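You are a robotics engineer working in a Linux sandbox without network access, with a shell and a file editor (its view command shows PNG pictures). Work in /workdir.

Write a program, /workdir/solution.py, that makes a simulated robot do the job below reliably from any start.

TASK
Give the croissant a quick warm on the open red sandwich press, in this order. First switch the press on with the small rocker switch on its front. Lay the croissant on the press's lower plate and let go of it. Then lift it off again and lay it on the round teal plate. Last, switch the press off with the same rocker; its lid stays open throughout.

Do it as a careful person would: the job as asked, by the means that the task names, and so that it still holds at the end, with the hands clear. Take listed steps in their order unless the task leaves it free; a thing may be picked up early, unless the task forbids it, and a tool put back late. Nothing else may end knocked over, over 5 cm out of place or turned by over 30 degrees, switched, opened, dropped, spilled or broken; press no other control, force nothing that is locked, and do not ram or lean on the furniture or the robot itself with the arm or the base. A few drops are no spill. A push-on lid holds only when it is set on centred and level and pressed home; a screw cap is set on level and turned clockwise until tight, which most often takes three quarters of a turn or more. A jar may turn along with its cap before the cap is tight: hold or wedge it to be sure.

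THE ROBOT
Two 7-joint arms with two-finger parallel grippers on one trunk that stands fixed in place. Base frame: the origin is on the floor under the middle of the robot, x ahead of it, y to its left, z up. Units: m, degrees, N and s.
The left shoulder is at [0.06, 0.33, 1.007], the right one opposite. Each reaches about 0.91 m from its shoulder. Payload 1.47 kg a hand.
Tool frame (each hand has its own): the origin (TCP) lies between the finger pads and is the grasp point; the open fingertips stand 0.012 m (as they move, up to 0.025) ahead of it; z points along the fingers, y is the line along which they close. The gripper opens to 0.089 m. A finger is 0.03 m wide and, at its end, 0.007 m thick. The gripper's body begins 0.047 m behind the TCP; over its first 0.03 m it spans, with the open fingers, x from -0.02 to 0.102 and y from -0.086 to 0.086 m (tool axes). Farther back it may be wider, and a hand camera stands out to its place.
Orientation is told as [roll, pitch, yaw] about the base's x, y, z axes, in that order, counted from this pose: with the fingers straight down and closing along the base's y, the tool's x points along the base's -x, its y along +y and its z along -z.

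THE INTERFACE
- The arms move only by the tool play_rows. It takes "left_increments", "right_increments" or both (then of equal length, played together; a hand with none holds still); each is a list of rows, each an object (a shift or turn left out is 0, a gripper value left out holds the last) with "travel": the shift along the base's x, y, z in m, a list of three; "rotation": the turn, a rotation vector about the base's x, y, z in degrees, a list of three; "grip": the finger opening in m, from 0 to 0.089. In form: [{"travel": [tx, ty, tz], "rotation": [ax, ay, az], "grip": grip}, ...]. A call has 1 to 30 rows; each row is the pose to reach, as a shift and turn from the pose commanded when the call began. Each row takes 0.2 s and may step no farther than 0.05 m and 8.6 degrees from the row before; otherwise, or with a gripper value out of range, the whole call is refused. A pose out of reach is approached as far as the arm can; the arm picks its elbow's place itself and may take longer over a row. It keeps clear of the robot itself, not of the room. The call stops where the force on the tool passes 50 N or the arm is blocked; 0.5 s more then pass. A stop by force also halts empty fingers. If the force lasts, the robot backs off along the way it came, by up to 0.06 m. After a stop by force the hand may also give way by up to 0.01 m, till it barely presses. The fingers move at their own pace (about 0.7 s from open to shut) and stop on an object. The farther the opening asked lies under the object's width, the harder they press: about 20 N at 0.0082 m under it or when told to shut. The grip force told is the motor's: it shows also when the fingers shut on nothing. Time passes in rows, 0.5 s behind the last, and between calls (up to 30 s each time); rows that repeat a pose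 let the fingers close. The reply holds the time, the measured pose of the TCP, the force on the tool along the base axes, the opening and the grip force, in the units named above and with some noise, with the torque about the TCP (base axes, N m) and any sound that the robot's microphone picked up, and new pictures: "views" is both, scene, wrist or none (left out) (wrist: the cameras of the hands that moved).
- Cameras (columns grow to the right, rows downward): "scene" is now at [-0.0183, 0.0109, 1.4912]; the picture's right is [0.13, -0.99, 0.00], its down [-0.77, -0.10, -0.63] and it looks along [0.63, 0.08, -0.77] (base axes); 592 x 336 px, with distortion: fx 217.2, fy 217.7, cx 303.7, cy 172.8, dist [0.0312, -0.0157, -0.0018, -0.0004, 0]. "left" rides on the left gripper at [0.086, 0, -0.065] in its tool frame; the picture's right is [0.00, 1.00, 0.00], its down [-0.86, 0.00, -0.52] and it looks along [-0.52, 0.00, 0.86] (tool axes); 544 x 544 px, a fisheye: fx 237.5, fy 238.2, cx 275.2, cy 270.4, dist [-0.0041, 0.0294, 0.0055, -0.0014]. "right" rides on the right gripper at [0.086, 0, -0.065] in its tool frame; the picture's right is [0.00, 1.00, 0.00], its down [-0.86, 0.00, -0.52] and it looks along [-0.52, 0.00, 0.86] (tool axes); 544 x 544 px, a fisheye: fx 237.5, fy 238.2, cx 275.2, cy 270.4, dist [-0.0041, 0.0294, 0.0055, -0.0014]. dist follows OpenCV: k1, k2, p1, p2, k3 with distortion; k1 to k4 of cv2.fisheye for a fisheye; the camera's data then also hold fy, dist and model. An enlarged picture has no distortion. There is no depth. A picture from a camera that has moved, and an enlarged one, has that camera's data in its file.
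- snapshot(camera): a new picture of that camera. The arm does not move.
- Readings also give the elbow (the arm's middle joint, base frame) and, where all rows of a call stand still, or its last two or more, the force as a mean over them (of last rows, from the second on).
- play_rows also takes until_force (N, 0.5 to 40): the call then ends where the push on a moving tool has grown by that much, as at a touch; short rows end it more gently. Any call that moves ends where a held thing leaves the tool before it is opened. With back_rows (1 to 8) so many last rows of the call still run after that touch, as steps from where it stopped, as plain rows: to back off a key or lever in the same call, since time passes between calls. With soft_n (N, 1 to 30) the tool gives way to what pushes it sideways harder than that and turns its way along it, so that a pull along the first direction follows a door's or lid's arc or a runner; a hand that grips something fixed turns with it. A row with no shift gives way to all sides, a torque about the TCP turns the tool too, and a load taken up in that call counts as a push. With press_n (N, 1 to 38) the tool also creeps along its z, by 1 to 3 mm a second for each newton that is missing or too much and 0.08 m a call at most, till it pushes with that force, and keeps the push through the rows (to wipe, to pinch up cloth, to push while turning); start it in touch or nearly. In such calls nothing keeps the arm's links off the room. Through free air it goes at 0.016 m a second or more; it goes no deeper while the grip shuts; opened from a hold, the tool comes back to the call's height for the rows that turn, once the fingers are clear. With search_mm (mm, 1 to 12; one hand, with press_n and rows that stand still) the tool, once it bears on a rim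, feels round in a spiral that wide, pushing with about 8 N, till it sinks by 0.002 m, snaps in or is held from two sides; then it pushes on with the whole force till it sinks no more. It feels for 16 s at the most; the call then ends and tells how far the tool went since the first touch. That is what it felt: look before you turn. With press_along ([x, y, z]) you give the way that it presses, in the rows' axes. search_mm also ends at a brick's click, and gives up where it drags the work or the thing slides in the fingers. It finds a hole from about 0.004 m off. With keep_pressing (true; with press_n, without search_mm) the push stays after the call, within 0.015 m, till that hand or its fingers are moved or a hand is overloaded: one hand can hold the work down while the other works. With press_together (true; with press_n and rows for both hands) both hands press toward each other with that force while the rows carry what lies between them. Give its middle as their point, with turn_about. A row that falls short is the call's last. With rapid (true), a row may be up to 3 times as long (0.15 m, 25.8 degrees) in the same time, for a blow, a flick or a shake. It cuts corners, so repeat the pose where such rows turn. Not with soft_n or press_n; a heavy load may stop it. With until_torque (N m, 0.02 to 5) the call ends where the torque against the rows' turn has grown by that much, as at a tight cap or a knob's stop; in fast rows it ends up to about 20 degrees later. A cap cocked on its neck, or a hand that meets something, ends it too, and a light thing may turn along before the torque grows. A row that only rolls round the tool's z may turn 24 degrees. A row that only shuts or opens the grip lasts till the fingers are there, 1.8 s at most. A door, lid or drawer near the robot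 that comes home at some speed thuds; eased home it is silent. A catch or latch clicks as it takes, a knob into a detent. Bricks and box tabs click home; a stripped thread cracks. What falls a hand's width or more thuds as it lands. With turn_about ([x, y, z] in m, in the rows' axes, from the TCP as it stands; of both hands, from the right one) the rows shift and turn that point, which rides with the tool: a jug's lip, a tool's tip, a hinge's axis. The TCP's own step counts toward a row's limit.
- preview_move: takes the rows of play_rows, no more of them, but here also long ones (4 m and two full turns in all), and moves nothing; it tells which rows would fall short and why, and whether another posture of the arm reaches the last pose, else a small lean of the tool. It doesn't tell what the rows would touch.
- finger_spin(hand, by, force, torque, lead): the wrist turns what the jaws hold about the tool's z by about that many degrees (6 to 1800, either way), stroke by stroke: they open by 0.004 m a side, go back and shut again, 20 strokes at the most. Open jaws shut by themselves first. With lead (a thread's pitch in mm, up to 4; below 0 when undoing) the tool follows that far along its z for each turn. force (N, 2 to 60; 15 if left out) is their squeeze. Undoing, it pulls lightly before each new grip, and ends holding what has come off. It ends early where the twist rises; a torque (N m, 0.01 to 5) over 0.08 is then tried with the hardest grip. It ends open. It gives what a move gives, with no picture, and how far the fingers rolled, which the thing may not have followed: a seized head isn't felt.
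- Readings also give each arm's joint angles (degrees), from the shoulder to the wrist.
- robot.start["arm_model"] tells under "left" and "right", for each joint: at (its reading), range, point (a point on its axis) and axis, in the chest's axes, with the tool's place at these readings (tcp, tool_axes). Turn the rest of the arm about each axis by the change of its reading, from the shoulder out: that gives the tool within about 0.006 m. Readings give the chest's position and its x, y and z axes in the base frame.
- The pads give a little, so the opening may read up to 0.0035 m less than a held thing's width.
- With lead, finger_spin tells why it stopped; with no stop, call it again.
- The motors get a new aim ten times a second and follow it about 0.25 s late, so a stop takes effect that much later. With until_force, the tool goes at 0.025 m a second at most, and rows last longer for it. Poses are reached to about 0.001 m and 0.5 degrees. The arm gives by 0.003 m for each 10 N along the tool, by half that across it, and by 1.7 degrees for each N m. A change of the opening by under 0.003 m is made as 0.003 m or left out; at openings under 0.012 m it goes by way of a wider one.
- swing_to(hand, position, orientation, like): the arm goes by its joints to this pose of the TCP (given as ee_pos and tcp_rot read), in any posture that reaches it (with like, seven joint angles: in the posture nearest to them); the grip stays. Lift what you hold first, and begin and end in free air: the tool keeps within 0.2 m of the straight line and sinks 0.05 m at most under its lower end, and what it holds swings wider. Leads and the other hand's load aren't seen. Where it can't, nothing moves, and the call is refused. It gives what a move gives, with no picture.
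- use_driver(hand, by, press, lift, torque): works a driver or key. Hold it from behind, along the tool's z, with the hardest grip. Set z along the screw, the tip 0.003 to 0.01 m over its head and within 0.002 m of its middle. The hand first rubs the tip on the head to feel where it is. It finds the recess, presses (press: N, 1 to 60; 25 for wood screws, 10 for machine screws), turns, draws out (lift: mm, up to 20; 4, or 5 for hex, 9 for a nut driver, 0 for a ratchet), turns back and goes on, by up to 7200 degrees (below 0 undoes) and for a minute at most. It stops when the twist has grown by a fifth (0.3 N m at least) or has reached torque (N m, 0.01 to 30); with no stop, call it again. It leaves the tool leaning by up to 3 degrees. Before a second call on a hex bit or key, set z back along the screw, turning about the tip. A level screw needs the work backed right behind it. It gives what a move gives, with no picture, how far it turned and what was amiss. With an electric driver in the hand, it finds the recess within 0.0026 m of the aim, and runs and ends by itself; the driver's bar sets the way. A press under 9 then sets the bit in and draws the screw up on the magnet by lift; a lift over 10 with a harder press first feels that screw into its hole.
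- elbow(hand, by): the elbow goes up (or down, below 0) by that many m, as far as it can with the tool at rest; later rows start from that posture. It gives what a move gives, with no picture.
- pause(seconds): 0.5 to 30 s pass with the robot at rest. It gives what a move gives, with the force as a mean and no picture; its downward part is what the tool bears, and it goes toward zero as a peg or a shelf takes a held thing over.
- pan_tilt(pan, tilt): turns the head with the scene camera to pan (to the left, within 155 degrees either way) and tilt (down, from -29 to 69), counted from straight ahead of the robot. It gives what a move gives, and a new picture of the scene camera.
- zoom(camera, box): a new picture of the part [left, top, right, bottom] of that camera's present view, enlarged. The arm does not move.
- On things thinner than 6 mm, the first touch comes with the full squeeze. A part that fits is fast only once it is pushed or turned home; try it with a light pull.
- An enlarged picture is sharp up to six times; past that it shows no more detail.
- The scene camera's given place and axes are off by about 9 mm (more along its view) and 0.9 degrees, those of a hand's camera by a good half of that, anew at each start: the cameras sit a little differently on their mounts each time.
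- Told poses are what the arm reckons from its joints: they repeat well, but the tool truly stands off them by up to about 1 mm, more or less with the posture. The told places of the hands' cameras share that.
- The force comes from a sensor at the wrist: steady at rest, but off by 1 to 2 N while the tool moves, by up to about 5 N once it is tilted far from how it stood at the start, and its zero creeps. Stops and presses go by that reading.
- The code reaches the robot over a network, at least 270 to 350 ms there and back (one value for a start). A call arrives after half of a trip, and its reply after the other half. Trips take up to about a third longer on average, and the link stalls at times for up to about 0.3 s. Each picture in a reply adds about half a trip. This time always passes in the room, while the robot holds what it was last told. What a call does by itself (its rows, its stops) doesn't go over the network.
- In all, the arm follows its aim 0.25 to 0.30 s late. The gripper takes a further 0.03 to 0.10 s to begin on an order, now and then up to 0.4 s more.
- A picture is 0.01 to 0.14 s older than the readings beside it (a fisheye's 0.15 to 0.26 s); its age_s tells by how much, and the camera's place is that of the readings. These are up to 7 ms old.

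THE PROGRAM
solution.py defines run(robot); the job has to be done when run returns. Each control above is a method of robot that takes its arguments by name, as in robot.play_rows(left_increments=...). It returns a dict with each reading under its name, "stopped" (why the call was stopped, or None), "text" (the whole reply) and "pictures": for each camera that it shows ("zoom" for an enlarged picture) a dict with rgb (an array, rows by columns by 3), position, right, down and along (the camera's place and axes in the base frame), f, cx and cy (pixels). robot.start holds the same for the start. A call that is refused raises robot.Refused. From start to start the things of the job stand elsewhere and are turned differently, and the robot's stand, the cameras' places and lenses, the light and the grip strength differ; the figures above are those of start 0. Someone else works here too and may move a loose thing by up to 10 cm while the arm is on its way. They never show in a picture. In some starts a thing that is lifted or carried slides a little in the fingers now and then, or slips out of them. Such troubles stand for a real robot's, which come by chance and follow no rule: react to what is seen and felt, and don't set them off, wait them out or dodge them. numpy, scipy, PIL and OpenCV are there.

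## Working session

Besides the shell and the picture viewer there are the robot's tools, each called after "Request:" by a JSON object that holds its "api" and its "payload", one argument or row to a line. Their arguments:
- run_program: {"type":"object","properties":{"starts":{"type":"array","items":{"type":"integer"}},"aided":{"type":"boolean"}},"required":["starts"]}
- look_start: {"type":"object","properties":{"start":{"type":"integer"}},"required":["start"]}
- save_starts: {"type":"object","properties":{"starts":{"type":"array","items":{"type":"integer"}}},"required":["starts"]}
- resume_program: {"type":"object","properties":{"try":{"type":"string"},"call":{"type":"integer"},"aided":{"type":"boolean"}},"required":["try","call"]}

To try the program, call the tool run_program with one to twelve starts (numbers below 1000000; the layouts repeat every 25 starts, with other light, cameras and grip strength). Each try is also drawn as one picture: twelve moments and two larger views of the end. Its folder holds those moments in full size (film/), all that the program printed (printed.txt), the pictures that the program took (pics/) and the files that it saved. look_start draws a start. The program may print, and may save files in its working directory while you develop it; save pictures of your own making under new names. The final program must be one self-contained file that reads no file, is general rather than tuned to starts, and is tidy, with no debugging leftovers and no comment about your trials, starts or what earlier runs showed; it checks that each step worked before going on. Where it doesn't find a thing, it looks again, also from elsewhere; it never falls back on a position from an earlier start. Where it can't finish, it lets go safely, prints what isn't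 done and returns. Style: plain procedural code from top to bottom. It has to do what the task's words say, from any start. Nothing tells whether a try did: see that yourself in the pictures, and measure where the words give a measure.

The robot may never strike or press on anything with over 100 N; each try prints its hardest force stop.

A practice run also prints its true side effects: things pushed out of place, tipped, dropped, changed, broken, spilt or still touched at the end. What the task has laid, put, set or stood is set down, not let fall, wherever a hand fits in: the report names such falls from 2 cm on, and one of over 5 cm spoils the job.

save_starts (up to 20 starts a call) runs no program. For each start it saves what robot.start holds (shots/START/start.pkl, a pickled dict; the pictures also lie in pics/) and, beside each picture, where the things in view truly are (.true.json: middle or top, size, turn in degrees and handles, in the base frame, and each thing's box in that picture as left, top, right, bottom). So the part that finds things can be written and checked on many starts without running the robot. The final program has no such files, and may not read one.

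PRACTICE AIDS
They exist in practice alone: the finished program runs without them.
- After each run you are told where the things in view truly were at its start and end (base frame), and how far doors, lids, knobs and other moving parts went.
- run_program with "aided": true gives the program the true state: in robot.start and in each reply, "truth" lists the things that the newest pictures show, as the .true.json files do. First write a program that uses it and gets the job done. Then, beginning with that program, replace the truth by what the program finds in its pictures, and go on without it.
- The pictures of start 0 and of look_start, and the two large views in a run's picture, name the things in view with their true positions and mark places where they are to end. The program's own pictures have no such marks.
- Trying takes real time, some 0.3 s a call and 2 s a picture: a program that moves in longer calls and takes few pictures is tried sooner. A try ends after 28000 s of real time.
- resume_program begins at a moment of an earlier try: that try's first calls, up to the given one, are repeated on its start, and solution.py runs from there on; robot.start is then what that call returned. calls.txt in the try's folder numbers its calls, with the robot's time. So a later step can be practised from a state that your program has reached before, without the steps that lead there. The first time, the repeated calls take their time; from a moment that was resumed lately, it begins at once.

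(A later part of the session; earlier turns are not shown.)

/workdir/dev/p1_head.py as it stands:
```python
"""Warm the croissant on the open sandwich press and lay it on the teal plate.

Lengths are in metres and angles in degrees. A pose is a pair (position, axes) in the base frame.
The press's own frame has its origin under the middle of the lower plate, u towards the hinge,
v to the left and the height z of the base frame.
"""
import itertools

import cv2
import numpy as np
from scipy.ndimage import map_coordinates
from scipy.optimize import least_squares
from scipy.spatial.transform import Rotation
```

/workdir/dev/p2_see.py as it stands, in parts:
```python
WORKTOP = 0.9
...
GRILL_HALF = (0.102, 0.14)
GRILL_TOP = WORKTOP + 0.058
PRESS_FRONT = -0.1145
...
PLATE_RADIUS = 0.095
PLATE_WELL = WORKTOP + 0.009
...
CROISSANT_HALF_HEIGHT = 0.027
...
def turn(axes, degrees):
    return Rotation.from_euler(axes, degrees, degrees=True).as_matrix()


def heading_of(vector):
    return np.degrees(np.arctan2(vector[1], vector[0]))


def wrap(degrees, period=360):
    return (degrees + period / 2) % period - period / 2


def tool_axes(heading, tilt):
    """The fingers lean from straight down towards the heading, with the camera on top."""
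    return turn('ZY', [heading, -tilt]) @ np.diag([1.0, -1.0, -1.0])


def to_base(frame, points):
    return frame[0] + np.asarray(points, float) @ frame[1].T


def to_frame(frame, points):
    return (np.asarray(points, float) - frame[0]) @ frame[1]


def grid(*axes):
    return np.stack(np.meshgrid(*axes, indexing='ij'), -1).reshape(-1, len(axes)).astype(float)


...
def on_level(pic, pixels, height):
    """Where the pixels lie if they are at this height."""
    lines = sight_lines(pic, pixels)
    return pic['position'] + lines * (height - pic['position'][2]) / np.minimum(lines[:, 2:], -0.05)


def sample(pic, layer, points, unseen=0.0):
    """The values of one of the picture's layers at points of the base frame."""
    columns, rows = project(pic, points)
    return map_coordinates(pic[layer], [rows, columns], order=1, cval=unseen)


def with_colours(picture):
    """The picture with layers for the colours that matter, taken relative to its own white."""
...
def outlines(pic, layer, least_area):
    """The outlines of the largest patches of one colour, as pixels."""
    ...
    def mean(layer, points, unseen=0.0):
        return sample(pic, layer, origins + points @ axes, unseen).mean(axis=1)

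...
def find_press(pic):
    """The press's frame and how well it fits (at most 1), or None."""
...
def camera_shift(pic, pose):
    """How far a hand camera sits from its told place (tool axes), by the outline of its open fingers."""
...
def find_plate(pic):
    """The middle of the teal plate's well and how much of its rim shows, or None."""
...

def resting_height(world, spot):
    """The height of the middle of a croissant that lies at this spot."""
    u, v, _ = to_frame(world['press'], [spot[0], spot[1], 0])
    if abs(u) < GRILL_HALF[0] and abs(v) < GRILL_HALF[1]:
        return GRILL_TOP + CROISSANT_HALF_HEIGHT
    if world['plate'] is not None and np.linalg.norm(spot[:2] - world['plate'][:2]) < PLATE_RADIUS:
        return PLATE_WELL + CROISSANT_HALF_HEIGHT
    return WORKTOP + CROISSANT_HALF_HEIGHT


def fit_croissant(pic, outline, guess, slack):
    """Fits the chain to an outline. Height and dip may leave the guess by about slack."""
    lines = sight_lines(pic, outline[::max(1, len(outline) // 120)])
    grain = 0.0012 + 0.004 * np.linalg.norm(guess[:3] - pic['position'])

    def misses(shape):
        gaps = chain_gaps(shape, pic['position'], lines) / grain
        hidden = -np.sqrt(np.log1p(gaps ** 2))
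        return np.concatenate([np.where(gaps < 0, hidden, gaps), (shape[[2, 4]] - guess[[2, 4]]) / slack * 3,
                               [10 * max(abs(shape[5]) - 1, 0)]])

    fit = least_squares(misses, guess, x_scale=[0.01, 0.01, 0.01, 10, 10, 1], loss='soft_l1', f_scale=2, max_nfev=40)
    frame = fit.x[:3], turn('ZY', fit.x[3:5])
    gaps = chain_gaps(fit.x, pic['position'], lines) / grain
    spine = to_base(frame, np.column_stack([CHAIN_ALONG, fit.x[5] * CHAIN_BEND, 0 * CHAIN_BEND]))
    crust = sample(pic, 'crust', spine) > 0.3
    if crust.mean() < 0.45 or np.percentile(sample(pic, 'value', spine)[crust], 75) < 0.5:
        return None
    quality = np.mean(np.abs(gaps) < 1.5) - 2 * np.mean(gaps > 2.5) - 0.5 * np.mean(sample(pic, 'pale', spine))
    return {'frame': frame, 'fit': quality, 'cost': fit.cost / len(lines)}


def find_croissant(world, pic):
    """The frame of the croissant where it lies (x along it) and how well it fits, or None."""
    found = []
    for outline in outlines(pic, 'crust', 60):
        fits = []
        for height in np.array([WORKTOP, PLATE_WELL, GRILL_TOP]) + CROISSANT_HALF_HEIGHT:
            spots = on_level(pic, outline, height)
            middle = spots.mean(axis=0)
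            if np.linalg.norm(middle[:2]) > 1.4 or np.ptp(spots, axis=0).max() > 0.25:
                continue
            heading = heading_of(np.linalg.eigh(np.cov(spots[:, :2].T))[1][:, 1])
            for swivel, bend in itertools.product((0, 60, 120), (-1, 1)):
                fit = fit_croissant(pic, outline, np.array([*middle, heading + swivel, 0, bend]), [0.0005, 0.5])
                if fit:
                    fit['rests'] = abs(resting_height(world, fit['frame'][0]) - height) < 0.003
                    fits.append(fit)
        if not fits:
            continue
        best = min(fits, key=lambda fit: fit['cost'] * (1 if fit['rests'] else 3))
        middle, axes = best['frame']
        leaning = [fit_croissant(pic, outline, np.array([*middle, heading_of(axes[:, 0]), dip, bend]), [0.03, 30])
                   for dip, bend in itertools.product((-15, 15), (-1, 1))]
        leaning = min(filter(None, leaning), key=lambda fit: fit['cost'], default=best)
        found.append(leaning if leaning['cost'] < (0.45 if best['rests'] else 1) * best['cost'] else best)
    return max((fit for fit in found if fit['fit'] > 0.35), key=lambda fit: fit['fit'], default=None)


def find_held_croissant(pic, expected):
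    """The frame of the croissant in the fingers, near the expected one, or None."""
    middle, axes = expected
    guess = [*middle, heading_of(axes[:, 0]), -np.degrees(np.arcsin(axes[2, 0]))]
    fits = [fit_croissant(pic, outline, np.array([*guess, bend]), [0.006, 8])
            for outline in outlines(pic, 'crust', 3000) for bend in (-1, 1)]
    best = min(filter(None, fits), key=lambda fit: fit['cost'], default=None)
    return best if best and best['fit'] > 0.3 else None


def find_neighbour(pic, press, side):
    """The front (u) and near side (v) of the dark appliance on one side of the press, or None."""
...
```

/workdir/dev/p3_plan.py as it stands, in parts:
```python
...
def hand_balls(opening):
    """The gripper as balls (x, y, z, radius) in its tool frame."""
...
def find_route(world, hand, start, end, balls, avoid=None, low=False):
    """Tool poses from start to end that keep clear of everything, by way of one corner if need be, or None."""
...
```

```bash
cd /workdir/dev && cat e2.py e3.py e4.py t_cal.py t_fit.py mont.py; ls ../runs; ls ../runs/007_start0 2>/dev/null
```

```text
def run(robot):
    keep(robot.start)
    r=keep(robot.swing_to(hand='left',position=[0.45,0.3,1.15],orientation=R2rpy(toolR(-60,60)).tolist()))
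    r=keep(robot.swing_to(hand='right',position=[0.6,-0.2,1.15],orientation=R2rpy(toolR(0,60)).tolist()))
    r=move(robot,'right',[0.68,-0.2,1.12],toolR(0,90),grip=0)
    r=move(robot,'left',[0.56,0.12,1.08],toolR(-90,110))
    out=[]
    for roll,g in [(0,0),(90,0),(90,0.089),(90,0.06)]:
        r=move(robot,'right',[0.68,-0.2,1.12],toolR(0,90,roll),grip=g); keep(robot.pause(seconds=1))
        pic=robot.snapshot(camera='left')['pictures']['left']
        z=zoom_at(robot,'left',pic,[0.57,-0.2,1.12],110)
        z2=zoom_at(robot,'left',pic,[0.67,-0.2,1.12],45)
        out.append((pose('right'),z,z2,pic)); show('g',S['last'],'right')
    pickle.dump(out,open('grip.pkl','wb'))
    r=move(robot,'right',[0.6,-0.11,1.1],toolR(0,45),grip=0)
    r=move(robot,'left',[0.62,0.08,1.0],toolR(-70,65))
    Rt=toolR(0,35)
    tip=Rt@np.array([0.015,0,0.025])
    def look():
        pic=robot.snapshot(camera='left')['pictures']['left']
        z=zoom_at(robot,'left',pic,[0.69,-0.11,0.928],45)
        pic=robot.snapshot(camera='right')['pictures']['right']
        z=zoom_at(robot,'right',pic,[0.7,-0.11,0.928],45)
    for zz in (0.921,0.935):
        r=move(robot,'right',np.array([0.675,-0.11,zz+0.04])-tip,Rt)
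        r=move(robot,'right',np.array([0.675,-0.11,zz])-tip,Rt); show('pre',r,'right')
        look()
        for i in range(26):
            x=0.685+i*0.001
            r=move(robot,'right',np.array([x,-0.11,zz])-tip,Rt)
            print(x,pose('right')[0]+pose('right')[1]@[0.015,0,0.025],r['right_contact_force'],[t['now'] for t in r['truth'] if 'switch' in t['name']],[l for l in r['text'].split('\n') if 'sound' in l.lower() or 'click' in l])
            if np.linalg.norm(r['right_contact_force'])>14: break
        look()
        r=move(robot,'right',np.array([0.675,-0.11,zz])-tip,Rt)
        look()
def run(robot):
    keep(robot.start)
    c=truth(robot.start,'croissant'); C=np.array(c['centre']); yaw=(c['yaw']+90)%180-90
    r=keep(robot.swing_to(hand='left',position=[0.45,0.3,1.15],orientation=R2rpy(toolR(-60,60)).tolist()))
    Rt=toolR(yaw,0)
    r=keep(robot.swing_to(hand='right',position=(C+[0,0,0.2]).tolist(),orientation=R2rpy(Rt).tolist())); show('a',r,'right')
    def look():
        r=robot.snapshot(camera='right'); c=truth(r,'croissant'); print(c)
        pic=robot.snapshot(camera='left')['pictures']['left']
        z=zoom_at(robot,'left',pic,C,60)
        return np.array(c['centre']),toolR((c['yaw']+90)%180-90,0)
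    r=move(robot,'left',C+[-0.02,0.25,0.05],toolR(-90,85))
    C,Rt=look()
    r=move(robot,'right',C+[0,0,0.07],Rt)
    C,Rt=look()
    r=move(robot,'right',C+[0,0,0.003],Rt,until_force=3); show('a',r,'right')
    look()
    for g in np.arange(0.078,0.04,-0.003):
        r=keep(robot.play_rows(right_increments=[{'grip':float(g)}]))
        print('%.4f'%g,r['right_gripper_width'],r['right_gripper_force'],r['right_contact_force'],r['time_s'])
        r=keep(robot.pause(seconds=0.5))
        print('      ',r['right_gripper_width'],r['right_gripper_force'],r['right_contact_force'],r['time_s'])
        if r['right_gripper_force']>2.0: break
    look()
    r=move(robot,'right',C+[0,0,0.04],Rt,step=0.01); show('a',r,'right')
    r=keep(robot.pause(seconds=1)); show('a',r,'right'); print(r['right_mean force'])
    look()
    r=move(robot,'right',C+[0,0,0.0],Rt,step=0.004,until_force=1.5); show('a',r,'right')
    r=keep(robot.pause(seconds=1)); show('a',r,'right'); print(r['right_mean force'])
    r=keep(robot.play_rows(right_increments=[{'grip':0.089}]*3))
    r=move(robot,'right',C+[0,0,0.1],Rt)
    look()
def run(robot):
    keep(robot.start)
    T={}
    def note(r):
        for t in r['truth']: T[t['name']]=t
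        return r
    note(robot.start)
    data=[]
    for h,s in (('left',1),('right',-1)):
        r=keep(robot.swing_to(hand=h,position=[0.38,0.42*s,1.22],orientation=R2rpy(toolR(-5*s,45)).tolist(),like=[-20*s,-35,0,125,0,55,0])); show(h,r,h)
    r=note(robot.pan_tilt(pan=0,tilt=42)); data.append(('survey','scene',r['pictures']['scene'],None))
    for h in ('left','right'):
        r=note(robot.snapshot(camera=h)); data.append(('survey',h,r['pictures'][h],pose(h)))
    pp=T['second sandwich press plate']; hd=pp['yaw']+90
    Rp=Rot.from_euler('z',hd,degrees=True).as_matrix(); O=np.array(pp['top'][:2]+[0])
    sw=O+Rp@[-0.12,-0.11,0]
    h='left' if sw[1]>0 else 'right'
    r=move(robot,h,O+Rp@[-0.24,-0.08,1.04],toolR(hd,40),grip=0); show('view',r,h)
    r=note(robot.snapshot(camera=h)); data.append(('press',h,r['pictures'][h],pose(h)))
    c=T['croissant']; C=np.array(c['centre'])
    sh=np.array([0.06,0.33 if h=='left' else -0.33]); d=C[:2]-sh; hd=np.degrees(np.arctan2(d[1],d[0])); d/=np.linalg.norm(d)
    r=move(robot,h,[C[0]-0.08*d[0],C[1]-0.08*d[1],1.06],toolR(hd,45),grip=0.089); show('cview',r,h)
    r=note(robot.snapshot(camera=h)); data.append(('croissant',h,r['pictures'][h],pose(h)))
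    pickle.dump((data,T),open('data.pkl','wb'))
    for n in T:
        if 'oven' in n or n=='toaster': print(n,np.round(Rp.T@(np.array(T[n]['centre'])-O),3),T[n].get('size'))
exec(open('p1_head.py').read()+open('p2_see.py').read())
import pickle,glob,time
from mont import mont
ims=[];S=[]
for f in sorted(glob.glob('../runs/007*/data.pkl')):
    data,T=pickle.load(open(f,'rb'))
    pp=T['second sandwich press plate']; tf=(np.array(pp['top'][:2]+[0.]),turn('z',pp['yaw']+90))
    _,cam,p,pose=data[4]; pic=with_colours(p); c=camera_shift(pic,pose)
    pic['position']=pic['position']+pose[1]@c['shift']
    im=cv2.resize(p['rgb'][290:450,100:450,::-1],None,fx=2.5,fy=2.5,interpolation=cv2.INTER_CUBIC)
    im=(255*(im/255.)**0.6).astype(np.uint8)
    for sg in (1,-1):
        for P in [grid(np.linspace(-.015,.015,12),[sg*.0445,sg*.0515],[.0125]),grid([-.015,.015],[sg*.0445,sg*.0515],np.linspace(-.025,.0125,14))]:
            for u,v in zip(*project(pic,to_base(pose,P))): cv2.circle(im,(int((u+.5-100)*2.5),int((v+.5-290)*2.5)),1,(0,0,255),-1)
    ims.append(im)
    _,cam,p2,pose2=data[3]; pic2=with_colours(p2); pic2['position']=pic2['position']+pose2[1]@c['shift']
    r=find_press(pic2); v=find_rocker(pic2,r['frame']); w=to_frame(tf,to_base(r['frame'],[ROCKER_FACE,v,0]))
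    cr=T['croissant']; u,v=project(pic,np.array(cr['centre']))
    ol=[a for a in outlines(pic,'crust',50) if cv2.pointPolygonTest(a[:,None],(float(u),float(v)),False)>0][0]
    L=sight_lines(pic,ol[::3]); S.append((pic['position'],L,cr))
    g=least_squares(lambda x:chain_gaps(np.array([*x[:4],0,1]),pic['position'],L),[*cr['centre'],cr['yaw']],x_scale=[1,1,1,1000]).x
    g2=least_squares(lambda x:chain_gaps(np.array([*x[:2],0.927,x[2],0,1]),pic['position'],L),[*cr['centre'][:2],cr['yaw']],x_scale=[1,1,1000]).x
    print(f[-12:-9],(c['shift']*1000).round(1),round(c['fit'],2),'press',(to_frame(tf,r['frame'][0])[:2]*1000).round(1),'rocker',round(w[1]*1000+110,1),'cr',((g[:3]-cr['centre'])*1000).round(1),((g2[:2]-cr['centre'][:2])*1000).round(1),((g2[:2]-cr['centre'][:2])@turn('z',cr['yaw'])[:2,:2]*1000).round(1))
mont(ims[:4],'/tmp/m.png',2)
exec(open('p1_head.py').read()+open('p2_see.py').read())
import pickle,glob,time
from mont import mont
S=[]
for f in sorted(glob.glob('../runs/007*/data.pkl')):
    data,T=pickle.load(open(f,'rb'))
    pp=T['second sandwich press plate']; tf=(np.array(pp['top'][:2]+[0.]),turn('z',pp['yaw']+90))
    o=f[-12:-9]
    for kind,cam,p,pose in data:
        pic=with_colours(p); t0=time.time()
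        r=find_press(pic) if kind!='croissant' else None
        if r: o+=' | %s %.0f,%.0f,%.1f (%.2f)'%(cam[0],*to_frame(tf,r['frame'][0])[:2]*1000,heading_of(r['frame'][1][:,0])-pp['yaw']-90,r['fit'])
        q=find_plate(pic)
        if q: o+=' pl %.0f,%.0f (%.2f)'%(*(q['middle']-T['teal plate']['centre'])[:2]*1000,q['fit'])
        if kind=='press':
            v=find_rocker(pic,r['frame']); off=finger_offset(pic,pose)
            w=to_frame(tf,to_base(r['frame'],[ROCKER_FACE,v,0])); o+=' ROCK %.1f -> %.1f'%(w[1]*1000+110,to_frame(tf,to_base(r['frame'],[ROCKER_FACE,v,0])-off)[1]*1000+110)
        if kind=='croissant':
            ol=outlines(pic,'crust',50)
            c=T['croissant']; u,v=project(pic,np.array(c['centre']))
            ol=[a for a in ol if cv2.pointPolygonTest(a[:,None],(float(u),float(v)),False)>0][0]
            S.append((pic['position'],sight_lines(pic,ol[::3]),c))
    print(o)
def model(g):
    global CHAIN_ALONG,CHAIN_RADIUS,CHAIN_BEND
    CHAIN_ALONG=np.linspace(-g[0],g[0],15); CHAIN_RADIUS=g[1]-g[2]*np.abs(CHAIN_ALONG/g[0])**g[3]; CHAIN_BEND=g[4]*(CHAIN_ALONG/g[0])**2
for sg in (1,-1):
    def res(x):
        model(x[:5]); return np.concatenate([chain_gaps(np.array([*x[5+3*i:7+3*i],0.927,x[7+3*i],0,sg]),o,l) for i,(o,l,c) in enumerate(S)])
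    x0=[0.063,0.03,0.0225,1.5,0.015]+sum([[*c['centre'][:2],c['yaw']] for o,l,c in S],[])
    r=least_squares(res,x0,x_scale='jac'); print(sg,r.x[:5].round(4),np.sqrt(np.mean(r.fun**2)))
    for i,(o,l,c) in enumerate(S): print(((r.x[5+3*i:7+3*i]-c['centre'][:2])@turn('z',c['yaw'])[:2,:2]*1000).round(1),round(r.x[7+3*i]-c['yaw'],1),end='; ')
    print()
import sys,cv2,numpy as np
def mont(files,out,cols=3,size=None):
    ims=[cv2.imread(f) if isinstance(f,str) else f for f in files]
    if size: ims=[cv2.resize(i,None,fx=size,fy=size,interpolation=cv2.INTER_AREA if size<1 else cv2.INTER_CUBIC) for i in ims]
    H=max(i.shape[0] for i in ims);W=max(i.shape[1] for i in ims)
    rows=(len(ims)+cols-1)//cols
    M=np.zeros((rows*H,cols*W,3),np.uint8)
    for k,i in enumerate(ims):
        M[k//cols*H:k//cols*H+i.shape[0],k%cols*W:k%cols*W+i.shape[1]]=i
    cv2.imwrite(out,M)
if __name__=='__main__':
    mont(sys.argv[3:],'/tmp/m.png',int(sys.argv[1]),float(sys.argv[2]))
003_start0
004_start0
005_start18
006_start15
006_start18
007_start100
007_start104
007_start105
007_start113
007_start117
007_start119
007_start122
007_start123
```

View /workdir/start0/pics/000_scene.png

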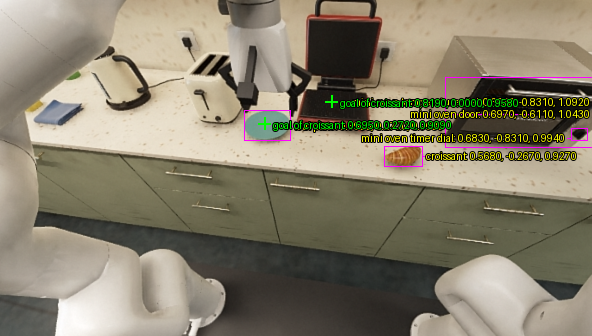

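```bash
cd /workdir/dev && cat > t_cr.py <<'EOF'
exec(open('p1_head.py').read()+open('p2_see.py').read())
import pickle,glob,time
for f in sorted(glob.glob('../runs/007*/data.pkl')):
    data,T=pickle.load(open(f,'rb'))
    pp=T['second sandwich press plate']; tf=(np.array(pp['top'][:2]+[0.]),turn('z',pp['yaw']+90))
    w={'press':tf,'plate':np.array(T['teal plate']['centre'])}
    c=T['croissant']
    print(f[-12:-9],to_frame(tf,c['centre']).round(2))
    for kind,cam,p,pose in data:
        pic=with_colours(p); t0=time.time()
        r=find_croissant(w,pic)
        pr=find_press(pic) if kind!='croissant' else None
        nb=[find_neighbour(pic,pr['frame'],s) for s in (-1,1)] if pr else None
        print('   ',kind,cam,r and ((r['frame'][0]-c['centre'])*1000).round(),r and round(wrap(heading_of(r['frame'][1][:,0])-c['yaw'],180),1),r and round(r['frame'][1][2,0],2),r and round(r['fit'],2),'%.1fs'%(time.time()-t0),nb and [n and np.round(n,3).tolist() for n in nb])
EOF
python3 t_cr.py
```

```text
100 [-0.25 -0.27  0.93]
    survey scene [  7.  -0. -16.] 2.6 0.14 1.0 0.4s [[-0.126, -0.438], [-0.058, 0.646]]
    survey left [ 8.  0. -0.] -1.8 0.0 0.93 0.4s [[-0.092, -0.43], [-0.136, 0.468]]
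    survey right [-0. 11. -0.] -0.2 -0.0 0.9 0.4s [[-0.116, -0.442], None]
    press right [ 1.  8. -0.] -0.3 0.0 0.98 0.4s [[-0.114, -0.428], None]
    croissant right [-2.  8. -0.] -0.2 -0.0 0.95 0.2s None
104 [ 0.03 -0.21  0.93]
    survey scene [-18.   6.  -0.] -2.2 0.0 1.0 0.4s [[-0.126, -0.448], None]
    survey left [-11.  11.  -0.] -8.9 0.0 0.73 0.4s [None, [-0.14, 0.46]]
    survey right [-21.  -1.   8.] 2.6 0.12 1.0 0.4s [[-0.114, -0.436], [-0.062, 0.394]]
    press right [ 1.  2. -9.] -0.4 0.05 1.0 0.5s [[-0.106, -0.478], None]
    croissant right [ 1.  2. -0.] 0.9 0.0 0.99 0.2s None
105 [-0.18 -0.33  0.93]
    survey scene [-13.   0.  -0.] -9.8 0.0 0.77 0.4s [[-0.112, -0.448], None]
    survey left [ 6. -7. -0.] 2.7 -0.0 0.86 0.4s [[-0.124, -0.46], [-0.224, 0.218]]
    survey right [-7. -3. -0.] -0.4 -0.0 0.86 0.7s None
    press left [ 7. -2. -0.] 0.8 -0.0 0.84 0.4s [[-0.112, -0.43], None]
    croissant left [ 0. -7. -0.] 1.0 -0.0 1.0 0.3s None
113 [ 0.03 -0.32  0.93]
    survey scene [-7. 29. -0.] 16.2 0.0 0.79 0.4s [[-0.112, -0.444], [-0.064, 0.726]]
    survey left [ 36. -31.   0.] -8.4 0.0 1.0 0.3s [[-0.056, -0.448], [-0.136, 0.48]]
    survey right [-0. -6. -0.] -1.3 0.0 0.98 0.4s [[-0.118, -0.438], [-0.118, 0.404]]
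    press right [  2. -10.   0.] -4.5 0.0 0.98 0.3s [[-0.118, -0.44], None]
    croissant right [-3. -3.  0.] 0.1 -0.0 0.99 0.4s None
117 [-0.23 -0.14  0.93]
    survey scene [-7.  8. -0.] 1.2 -0.0 1.0 0.4s [[-0.116, -0.456], [0.064, 0.616]]
    survey left [-1. -2. -0.] 4.6 -0.0 1.0 0.4s [None, [-0.132, 0.46]]
    survey right [-9.  2. -0.] -0.2 0.0 1.0 0.4s [[-0.114, -0.442], None]
    press right [-6.  1.  0.] -0.7 -0.0 0.89 0.3s [[-0.112, -0.424], None]
    croissant right [-6.  1. -0.] -0.1 -0.0 0.92 0.2s None
119 [ 0.06 -0.29  0.93]
    survey scene [ 1. 17. -4.] 0.1 0.12 1.0 0.4s [[-0.134, -0.44], [-0.106, 0.48]]
    survey left [-7.  8. -0.] -5.9 0.0 1.0 0.4s [None, [-0.126, 0.458]]
    survey right [10.  3.  0.] 1.1 0.0 1.0 0.4s [[-0.116, -0.448], [-0.106, 0.41]]
    press right [11. -5.  0.] 1.8 -0.0 1.0 0.4s [[-0.118, -0.482], None]
    croissant right [2. 1. 8.] 0.0 0.03 1.0 0.2s None
122 [-0.21 -0.12  0.93]
    survey scene [-5. 16. -0.] 1.5 -0.0 0.97 0.4s [[-0.116, -0.444], [0.06, 0.652]]
    survey left [ 3.  8. -0.] 0.5 0.0 1.0 0.4s [None, [-0.13, 0.46]]
    survey right [ 7. -0. -0.] -1.4 -0.0 0.98 0.4s [[-0.114, -0.446], [-0.124, 0.402]]
    press right [ 3. -7.  0.] -2.5 -0.0 0.79 0.4s [[-0.12, -0.488], None]
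    croissant right [ 2. -1.  8.] -0.7 -0.11 0.96 0.2s None
123 [-0.19 -0.5   0.93]
    survey scene [-1. 16. -6.] 7.7 0.13 1.0 0.4s [[-0.12, -0.44], [-0.114, 0.472]]
    survey left None None None None 0.2s [[-0.042, -0.422], [-0.144, 0.458]]
    survey right [ 4. -0. -0.] 0.8 0.0 1.0 0.4s [[-0.122, -0.442], [-0.118, 0.41]]
    press right None None None None 0.4s [[-0.12, -0.468], None]
    croissant right [ 0. -1.  0.] 0.3 -0.0 0.95 0.4s None
```

```bash
cd /workdir/dev && python3 - <<'EOF'
import re
s=open('p2_see.py').read()

a=s.index('def resting_height'); b=s.index('def fit_croissant')
s=s[:a]+'''def support_height(world, spot):
    """The height of what lies under this spot: the press, the teal plate or the worktop."""
    u, v, _ = to_frame(world['press'], spot)
    if u > PRESS_FRONT and abs(v) < GRILL_HALF[1] + 0.01:
        return GRILL_TOP
    if world['plate'] is not None and np.linalg.norm(spot[:2] - world['plate'][:2]) < PLATE_RADIUS:
        return PLATE_WELL
    return WORKTOP


def lies_flat(world, frame):
    """Whether a croissant in this frame has one level surface right under its whole body."""
    body = to_base(frame, [[0, 0, 0], [0.045, 0, 0], [-0.045, 0, 0], [0, 0.018, 0], [0, -0.018, 0]])
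    return all(abs(spot[2] - CROISSANT_HALF_HEIGHT - support_height(world, spot)) < 0.004 for spot in body)


'''+s[b:]

a=s.index('def find_croissant')
s=s[:a]+'''def find_croissant(world, pic):
    """The frame of the croissant where it lies (x along it) and how well it fits, or None."""
    found = []
    for outline in outlines(pic, 'crust', 60):
        fits = []
        for height in np.array([WORKTOP, PLATE_WELL, GRILL_TOP]) + CROISSANT_HALF_HEIGHT:
            spots = on_level(pic, outline, height)
            middle = spots.mean(axis=0)
            if np.linalg.norm(middle[:2]) > 1.4 or np.ptp(spots, axis=0).max() > 0.25:
                continue
            heading = heading_of(np.linalg.eigh(np.cov(spots[:, :2].T))[1][:, 1])
            fits += [fit_croissant(pic, outline, np.array([*middle, heading + swivel, 0, bend]), [0.0005, 0.5])
                     for swivel, bend in itertools.product((0, 60, 120), (-1, 1))]
        fits = sorted(filter(None, fits), key=lambda fit: fit['cost'])
        flat = [fit for fit in fits if fit['fit'] > 0.7 and lies_flat(world, fit['frame'])]
        if fits and not flat:
            middle, axes = fits[0]['frame']
            fits += [fit_croissant(pic, outline, np.array([*middle, heading_of(axes[:, 0]), dip, bend]), [0.03, 30])
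                     for dip, bend in itertools.product((-15, 15), (-1, 1))]
        found += sorted(filter(None, flat or fits), key=lambda fit: fit['cost'])[:1]
    return max((fit for fit in found if fit['fit'] > 0.35), key=lambda fit: fit['fit'], default=None)


def find_neighbour(views, side):
    """The front (u) and near side (v) of a dark appliance on one side of the press, or None.

    Each view is a picture and the press's frame in it. Only what is dark in two views stands on the worktop.
    """
    us, vs = np.arange(-0.24, 0.12, 0.002), side * np.arange(0.21, 0.75, 0.002)
    spots = grid(us, vs, [WORKTOP + 0.012])
    votes = sum((sample(pic, 'value', to_base(press, spots), 1.0) < 0.36)
                * (sample(pic, 'saturation', to_base(press, spots)) < 0.45) for pic, press in views)
    dark = (votes >= min(2, len(views))).reshape(len(us), -1).astype(np.uint8)
    dark = cv2.morphologyEx(dark, cv2.MORPH_OPEN, np.ones((7, 7), np.uint8)).ravel() > 0
    if dark.sum() < 60:
        return None
    return spots[dark, 0].min(), side * (side * spots[dark, 1]).min()
'''
open('p2_see.py','w').write(s)
EOF
cat > t_cr.py <<'EOF'
exec(open('p1_head.py').read()+open('p2_see.py').read())
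import pickle,glob,time
for f in sorted(glob.glob('../runs/007*/data.pkl')):
    data,T=pickle.load(open(f,'rb'))
    pp=T['second sandwich press plate']; tf=(np.array(pp['top'][:2]+[0.]),turn('z',pp['yaw']+90))
    w={'press':tf,'plate':np.array(T['teal plate']['centre'])}
    c=T['croissant']; o=f[-12:-9]; views=[]
    for kind,cam,p,pose in data:
        pic=with_colours(p)
        r=find_croissant(w,pic)
        pr=find_press(pic) if kind=='survey' else None
        if pr: views.append((pic,pr['frame']))
        o+=' | %s'%(r and ((r['frame'][0]-c['centre'])*1000).round().astype(int))
    print(o,len(views),[n and np.round(n,3).tolist() for n in [find_neighbour(views,s) for s in (-1,1)]])
EOF
python3 t_cr.py
grep -h -i -m3 "stopped\|short" ../runs/00[3-6]*/printed.txt | cut -c1-300 | head; head -20 ../runs/006_start15/calls.txt; cat ../runs/006_start15/printed.txt | cut -c1-260 | head -40
```

```text
100 | [-3  3  0] | [8 0 0] | [ 0 11  0] | [1 8 0] | [-2  8  0] 3 [[-0.116, -0.442], None]
104 | [-18   6   0] | [-11  11   0] | [-14   2   0] | [-6  7  0] | [1 2 0] 3 [[-0.114, -0.448], None]
105 | [-13   0   0] | [ 6 -7  0] | [-7 -3  0] | [ 7 -2  0] | [ 0 -7  0] 2 [[-0.108, -0.528], None]
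113 | [-7 29  0] | [ 36 -31   0] | [ 0 -6  0] | [  2 -10   0] | [-3 -3  0] 3 [[-0.112, -0.444], None]
117 | [-7  8  0] | [-1 -2  0] | [-9  2  0] | [-6  1  0] | [-6  1  0] 3 [[-0.114, -0.456], None]
119 | [-3 17  0] | [-7  8  0] | [10  3  0] | [11 -5  0] | [4 2 0] 3 [[-0.116, -0.448], None]
122 | [-5 16  0] | [3 8 0] | [7 0 0] | [ 3 -7  0] | [ 5 -2  0] 3 [[-0.114, -0.446], None]
123 | [-9 23  0] | None | [4 0 0] | None | [ 0 -1  0] 3 [[-0.12, -0.444], None]
{'stopped': None, 'text': 'right hand would fall short: row 13, 14 (row 13: the arm is stretched; short by 0.035 m and 1.0 degrees; no clear posture reaches the last pose from here)', 'right hand would fall short': 'row 13, 14 (row 13: the arm is stretched; short by 0.035 m and 1.0 degrees; no clear
a 31.8 stopped in row 4 (right hand): the force on the tool changed by as much as was asked; the commanded pose now lies on the row's line, as far along as the tool got [0.5682, -0.2756, 0.9334] [0.2, 0.0, 155.2] F [0.0, -0.1, 0.0] w 0.0781 0.0 [21.3, 10.0, -16.1, 110.8, 3.0, 59.6, 28.7]
stopped in row 4 (right hand): the force on the tool changed by as much as was asked; the commanded pose now lies on the row's line, as far along as the tool got
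a 48.5 stopped in row 11 (right hand): the force on the tool changed by as much as was asked; the commanded pose now lies on the row's line, as far along as the tool got [0.5993, -0.3333, 0.9296] [0.0, -0.1, -177.6] F [0.5, 0.3, -0.6] w 0.0592 2.0 [13.3, 15.5, -15.1, 104.1, 4.6, 61.0, -6.0]
a 49.8 stopped in row 10 (right hand): the force on the tool changed by as much as was asked; the commanded pose now lies on the row's line, as far along as the tool got [0.5691, -0.2765, 0.9293] [0.1, 0.0, 155.1] F [0.1, 0.0, -0.5] w 0.058 2.6 [21.2, 10.4, -16.1, 111.0, 3.2, 59.2, 28.6]
1 2.1 s swing_to
2 5.8 s swing_to
3 9.2 s play_rows
4 9.6 s snapshot
5 10.1 s snapshot
6 10.7 s zoom
7 12.8 s play_rows
8 13.1 s snapshot
9 13.6 s snapshot
10 14.2 s zoom
11 17.9 s play_rows
12 18.2 s snapshot
13 18.8 s snapshot
14 19.3 s zoom
15 20.8 s play_rows
16 22.2 s pause
17 23.3 s play_rows
18 24.7 s pause
19 25.8 s play_rows
20 27.2 s pause
a 5.8 None [0.5988, -0.3337, 1.1275] [-0.1, 0.0, -178.2] F [0.1, 0.4, 0.3] w 0.0888 0.0 [13.1, 15.4, -17.3, 71.8, 4.6, 93.5, -5.1]
{'name': 'croissant', 'centre': [0.599, -0.334, 0.927], 'size': [0.14, 0.066, 0.054], 'yaw': -178.0, 'tilt': 0, 'foot_top_z': [0.9, 0.954]}
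{'name': 'croissant', 'centre': [0.599, -0.334, 0.927], 'size': [0.14, 0.066, 0.054], 'yaw': -178.0, 'tilt': 0, 'foot_top_z': [0.9, 0.954]}
a 17.9 None [0.5989, -0.3348, 0.9301] [0.0, -0.1, -178.1] F [0.1, 0.6, 0.4] w 0.0888 0.1 [13.6, 15.5, -15.6, 104.2, 4.7, 61.0, -5.7]
{'name': 'croissant', 'centre': [0.599, -0.334, 0.927], 'size': [0.14, 0.066, 0.054], 'yaw': -178.0, 'tilt': 0, 'foot_top_z': [0.9, 0.954]}
0.0780 0.078 0.1 [0.2, 0.6, 0.4] 20.8
       0.078 0.0 [0.2, 0.5, 0.4] 22.2
0.0750 0.0748 0.0 [0.0, 0.4, 0.4] 23.3
       0.0748 0.0 [-0.1, 0.5, 0.3] 24.7
0.0720 0.072 0.0 [0.0, 0.5, 0.3] 25.8
       0.072 0.1 [0.0, 0.5, 0.3] 27.2
0.0690 0.0688 0.0 [0.0, 0.5, 0.4] 28.8
       0.0688 0.1 [0.0, 0.5, 0.4] 30.2
0.0660 0.066 0.4 [-0.1, 0.7, 0.4] 31.3
       0.066 0.5 [-0.1, 0.6, 0.5] 32.7
0.0630 0.0624 1.2 [0.1, 0.2, 1.4] 34.0
       0.0624 0.9 [0.2, -0.2, 0.9] 35.5
0.0600 0.0592 2.6 [0.3, 0.5, 1.4] 36.9
       0.0595 2.2 [0.2, 0.8, 1.5] 38.3
{'name': 'croissant', 'centre': [0.599, -0.335, 0.927], 'size': [0.14, 0.066, 0.054], 'yaw': -178.0, 'tilt': 0, 'foot_top_z': [0.9, 0.954]}
a 41.7 None [0.5989, -0.3338, 0.967] [0.0, 0.0, -178.1] F [0.2, 0.2, -0.3] w 0.0592 2.3 [13.6, 13.7, -15.6, 100.4, 4.0, 66.5, -5.1]
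a 43.6 None [0.5989, -0.3338, 0.967] [0.0, 0.0, -178.1] F [0.3, 0.2, -0.4] w 0.0592 1.6 [13.6, 13.7, -15.6, 100.4, 4.0, 66.5, -5.1]
[0.31, 0.22, -0.43]
{'name': 'croissant', 'centre': [0.599, -0.334, 0.963], 'size': [0.14, 0.066, 0.054], 'yaw': -178.0, 'tilt': 0, 'foot_top_z': [0.936, 0.99]}
a 48.5 stopped in row 11 (right hand): the force on the tool changed by as much as was asked; the commanded pose now lies on the row's line, as far along as the tool got [0.5993, -0.3333, 0.9296] [0.0, -0.1, -177.6] F [0.5, 0.3, -0.6] w 0.0592 2.0 [13.3, 15.5,
a 50.3 None [0.5994, -0.3334, 0.9303] [0.0, 0.0, -177.6] F [0.5, 0.3, -0.7] w 0.0592 1.7 [13.3, 15.5, -15.1, 104.1, 4.6, 61.0, -6.0]
[0.42, 0.29, -0.61]
{'name': 'croissant', 'centre': [0.6, -0.334, 0.927], 'size': [0.14, 0.066, 0.054], 'yaw': -178.0, 'tilt': 0, 'foot_top_z': [0.9, 0.954]}
```

```bash
cd /workdir/runs && for d in 005_start18 006_start18; do echo == $d; ls $d; cut -c1-330 $d/printed.txt | head -12; done; ls 006_start18/pics | head -30
```

```text
== 005_start18
calls.txt
film
film.png
pics
printed.txt
solution.py
a 6.4 None [0.569, -0.2759, 1.1272] [0.1, 0.0, 154.9] F [0.0, -0.1, -0.3] w 0.0887 0.0 [22.0, 9.0, -18.1, 80.1, 2.7, 91.4, 29.3]
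a 16.5 None [0.5725, -0.2803, 0.9431] [0.9, 1.1, 154.5] F [-7.8, -7.5, 32.2] w 0.0877 0.2 [21.9, 9.9, -16.8, 109.5, 1.7, 60.6, 30.0]
0.0780 0.0809 2.0 [-0.7, -1.5, 4.1] 20.5
       0.0809 2.6 [-0.6, -1.5, 3.8] 21.8
a 25.5 None [0.569, -0.2754, 0.9662] [-0.4, 0.0, 155.2] F [0.2, -0.2, -0.2] w 0.0781 0.1 [21.4, 8.3, -16.4, 107.5, 3.0, 64.4, 28.7]
a 27.3 None [0.569, -0.2754, 0.966] [-0.4, -0.1, 155.2] F [0.2, -0.2, -0.3] w 0.0781 0.1 [21.4, 8.3, -16.4, 107.4, 3.0, 64.5, 28.7]
time_s: 27.3
left_ee_pos: [0.5488, -0.026, 0.9767]
left_tcp_rot: [-2.0, 84.8, 88.1]
left_contact_force: [0.2, -0.1, 0.5]
left_mean force: [0.2, -0.08, 0.48]
left_ft_torque: [0.07, -0.03, -0.02]
== 006_start18
calls.txt
film
film.png
pics
printed.txt
solution.py
a 6.4 None [0.569, -0.2759, 1.1272] [0.1, 0.0, 154.9] F [0.0, -0.1, -0.3] w 0.0887 0.0 [22.0, 9.0, -18.1, 80.1, 2.7, 91.4, 29.3]
{'name': 'croissant', 'centre': [0.569, -0.276, 0.927], 'size': [0.14, 0.066, 0.054], 'yaw': -25.0, 'tilt': 0, 'foot_top_z': [0.9, 0.954]}
{'name': 'croissant', 'centre': [0.569, -0.276, 0.927], 'size': [0.14, 0.066, 0.054], 'yaw': -25.0, 'tilt': 0, 'foot_top_z': [0.9, 0.954]}
a 17.5 None [0.5688, -0.276, 0.9295] [0.1, -0.1, 155.0] F [0.1, -0.1, -0.1] w 0.0887 0.1 [21.6, 10.4, -16.4, 111.0, 3.3, 59.2, 28.6]
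{'name': 'croissant', 'centre': [0.569, -0.276, 0.927], 'size': [0.14, 0.066, 0.054], 'yaw': -25.0, 'tilt': 0, 'foot_top_z': [0.9, 0.954]}
0.0780 0.0781 0.0 [0.3, -0.2, 0.0] 20.3
       0.0781 0.0 [0.2, -0.2, -0.1] 21.6
0.0750 0.0747 0.1 [0.2, -0.3, 0.1] 22.8
       0.0747 0.0 [0.2, -0.2, -0.1] 24.1
0.0720 0.0719 0.2 [0.3, -0.1, 0.0] 25.7
       0.0719 0.1 [0.3, -0.3, 0.1] 27.1
0.0690 0.0688 0.2 [0.4, 0.0, 0.1] 28.1
000_left.json
000_left.png
000_right.json
000_right.png
000_scene.json
000_scene.png
005_right.json
005_right.png
006_left.json
006_left.png
007_zoom.json
007_zoom.png
010_right.json
010_right.png
011_left.json
011_left.png
012_zoom.json
012_zoom.png
014_right.json
014_right.png
016_left.json
016_left.png
017_zoom.json
017_zoom.png
038_right.json
038_right.png
039_left.json
039_left.png
040_zoom.json
040_zoom.png
```

```bash
cd /workdir/dev && cat > p4_move.py <<'EOF'


# ---------------------------------------------------------------- moving

FREE_STEP = 0.025
CARRY_STEP = 0.015
GENTLE_STEP = 0.0015
ROWS_A_CALL = 28
HOLDING_FORCE = 2.2
TOLD_ZERO_AXES = np.diag([-1.0, 1.0, -1.0])


def order(world, control, **arguments):
    """Uses one of the robot's controls and keeps the readings of its reply."""
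    reply = getattr(world['robot'], control)(**arguments)
    world['readings'] = {**world['readings'], **reply}
    return reply


def pose_of(world, hand):
    readings = world['readings']
    return np.array(readings[f'{hand}_ee_pos']), turn('xyz', readings[f'{hand}_tcp_rot']) @ TOLD_ZERO_AXES


def shifted(pose, offset):
    return pose[0] + offset, pose[1]


def is_near(pose, other, distance, degrees):
    swivel = np.degrees(Rotation.from_matrix(pose[1] @ other[1].T).magnitude())
    return np.linalg.norm(pose[0] - other[0]) < distance and swivel < degrees


def rows_for(world, hand, poses):
    position, axes = pose_of(world, hand)
    rows = [{'travel': (pose[0] - position).tolist(),
             'rotation': Rotation.from_matrix(pose[1] @ axes.T).as_rotvec(degrees=True).tolist()} for pose in poses]
    return {f'{hand}_increments': rows}


def in_steps(poses, step):
    """Poses along a route, at most this far apart and turned by at most 2 degrees plus 2 for each centimetre."""
    positions = np.array([pose[0] for pose in poses])
    turns = Rotation.from_matrix([pose[1] for pose in poses])
    swivels = np.degrees((turns[1:] * turns[:-1].inv()).magnitude())
    rows = np.maximum(np.linalg.norm(np.diff(positions, axis=0), axis=1) / step, swivels / (2 + 200 * step))
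    times = np.concatenate([[0], np.cumsum(rows + 1e-6)])
    ticks = np.linspace(0, times[-1], int(np.ceil(times[-1])) + 1)[1:]
    return list(zip(np.column_stack([np.interp(ticks, times, column) for column in positions.T]),
                    Slerp(times, turns)(ticks).as_matrix()))


def follow(world, hand, poses, step=FREE_STEP, **guard):
    """Moves a hand through the poses. True if it got to the last one without a stop."""
    steps = in_steps([pose_of(world, hand), *poses], step)
    for first in range(0, len(steps), ROWS_A_CALL):
        part = steps[first:first + ROWS_A_CALL]
        reply = order(world, 'play_rows', **rows_for(world, hand, part), **guard)
        if reply['stopped'] or not is_near(pose_of(world, hand), part[-1], 0.006, 1.5):
            return False
    return True


def would_reach(world, hand, poses):
    return 'would fall short' not in world['robot'].preview_move(**rows_for(world, hand, poses))['text']


def set_fingers(world, hand, opening):
    if abs(world['readings'][f'{hand}_gripper_width'] - opening) > 0.002:
        order(world, 'play_rows', **{f'{hand}_increments': [{'grip': float(opening)}]})


def free_route(world, hand, pose):
    """A route for the empty hand that leaves the croissant alone, or None."""
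    balls = hand_balls(world['readings'][f'{hand}_gripper_width'])
    return find_route(world, hand, pose_of(world, hand), pose, balls, world['croissant'])


def go_to(world, hand, pose):
    route = free_route(world, hand, pose)
    return route is not None and would_reach(world, hand, route) and follow(world, hand, route)


def park(world, hand):
    """Takes a hand back beside the trunk, from where its camera overlooks the worktop."""
    side = HANDS[hand]
    parked = np.array([0.38, 0.42 * side, 1.22]), tool_axes(-5 * side, 45)
    if is_near(pose_of(world, hand), parked, 0.02, 5):
        return
    if world['press'] is not None and not go_to(world, hand, parked):
        position, axes = pose_of(world, hand)
        back = position - 0.05 * axes[:, 2] + 0.04 * UP
        follow(world, hand, [(back, axes), (back + [-0.1, 0, 0.1], axes)], until_force=10)
    orientation = Rotation.from_matrix(parked[1] @ TOLD_ZERO_AXES).as_euler('xyz', degrees=True)
    order(world, 'swing_to', hand=hand, position=parked[0].tolist(), orientation=orientation.tolist(),
          like=[-20 * side, -35, 0, 125, 0, 55, 0])


def make_way_for(world, hand):
    park(world, 'left' if hand == 'right' else 'right')


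# ---------------------------------------------------------------- looking around

def look(world, hand):
    """A new picture of a hand's camera, with the camera's place corrected as far as it is known."""
    pic = with_colours(order(world, 'snapshot', camera=hand)['pictures'][hand])
    pic['position'] = pic['position'] + pose_of(world, hand)[1] @ world['camera_shift'][hand]
    return pic


def overview(world):
    """Pictures of the whole worktop, one by one: from the head, from the parked hands, then with the head turned."""
    for hand in HANDS:
        park(world, hand)
    yield with_colours(order(world, 'pan_tilt', pan=0, tilt=42)['pictures']['scene'])
    for hand in HANDS:
        yield look(world, hand)
    for pan, tilt in ((35, 42), (-35, 42), (0, 28), (70, 42), (-70, 42)):
        yield with_colours(order(world, 'pan_tilt', pan=pan, tilt=tilt)['pictures']['scene'])


def most_central(pics, finder, spot_of):
    """What the finder finds in the picture that has the best fit and the shortest view of it, or None."""
    found = [(thing, pic) for pic in pics for thing in [finder(pic)] if thing]
    best = max(found, key=lambda pair: pair[0]['fit'] - np.linalg.norm(spot_of(pair[0]) - pair[1]['position']),
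               default=[None])
    return best[0]


def survey(world):
    """Finds the press, the teal plate and the croissant, as far as they aren't known. True if all are then."""
    pics = []
    for pic in overview(world):
        pics.append(pic)
        if len(pics) < 3:
            continue
        if world['press'] is None:
            presses = [(one, find_press(one)) for one in pics]
            world['views'] = [(one, press['frame']) for one, press in presses if press]
            if not world['views']:
                continue
            world['press'] = min(world['views'], key=lambda view: np.linalg.norm(view[1][0] - view[0]['position']))[1]
        if world['plate'] is None:
            plate = most_central(pics, find_plate, lambda plate: plate['middle'])
            world['plate'] = plate and plate['middle']
        if world['croissant'] is None:
            croissant = most_central(pics, lambda one: find_croissant(world, one), lambda fit: fit['frame'][0])
            world['croissant'] = croissant and croissant['frame']
        if world['plate'] is not None and world['croissant'] is not None:
            return True
    return False


def note_neighbours(world):
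    """Keeps the hands out of the appliances beside the press, and out of the space beyond the teal plate."""
    v = to_frame(world['press'], world['plate'])[1]
    seen = [find_neighbour(world['views'], side) for side in (-1, 1)]
    world['neighbours'] = [*filter(None, seen), (PRESS_FRONT - 0.03, v + np.sign(v) * (PLATE_RADIUS + 0.025))]


def viewing_pose(world, v):
    """Over the worktop in front of the press, looking at its front."""
    return to_base(world['press'], [-0.24, v, WORKTOP + 0.14]), world['press'][1] @ tool_axes(0, 40)


def inspect_press(world, hand, v):
    """Looks at the press from close by, and measures where the hand's camera sits. Gives the picture, or None."""
    make_way_for(world, hand)
    set_fingers(world, hand, OPEN)
    if not go_to(world, hand, viewing_pose(world, v)):
        return None
    pic, pose = look(world, hand), pose_of(world, hand)
    measured = camera_shift(pic, pose)
    if measured['fit'] > 0.5:
        world['camera_shift'][hand] = world['camera_shift'][hand] + measured['shift']
        pic['position'] = pic['position'] + pose[1] @ measured['shift']
    press = find_press(pic)
    if press is None:
        return None
    world['press'] = press['frame']
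    world['views'].append((pic, press['frame']))
    world['inspected'].add(hand)
    note_loose_things(world, pic)
    return pic


def note_loose_things(world, pic):
    """Takes the places of the teal plate and the croissant from a picture, where it shows them. True for the croissant."""
    plate = find_plate(pic)
    if plate and plate['fit'] > 0.5:
        world['plate'] = plate['middle']
    croissant = find_croissant(world, pic)
    if croissant:
        middle, axes = croissant['frame']
        flipped = world['croissant'] is not None and axes[:, 0] @ world['croissant'][1][:, 0] < 0
        world['croissant'] = middle, axes * [-1, -1, 1] if flipped else axes
    return croissant is not None
EOF
sed -i 's/from scipy.spatial.transform import Rotation/from scipy.spatial.transform import Rotation, Slerp/' p1_head.py
```

```text
(no output)
```

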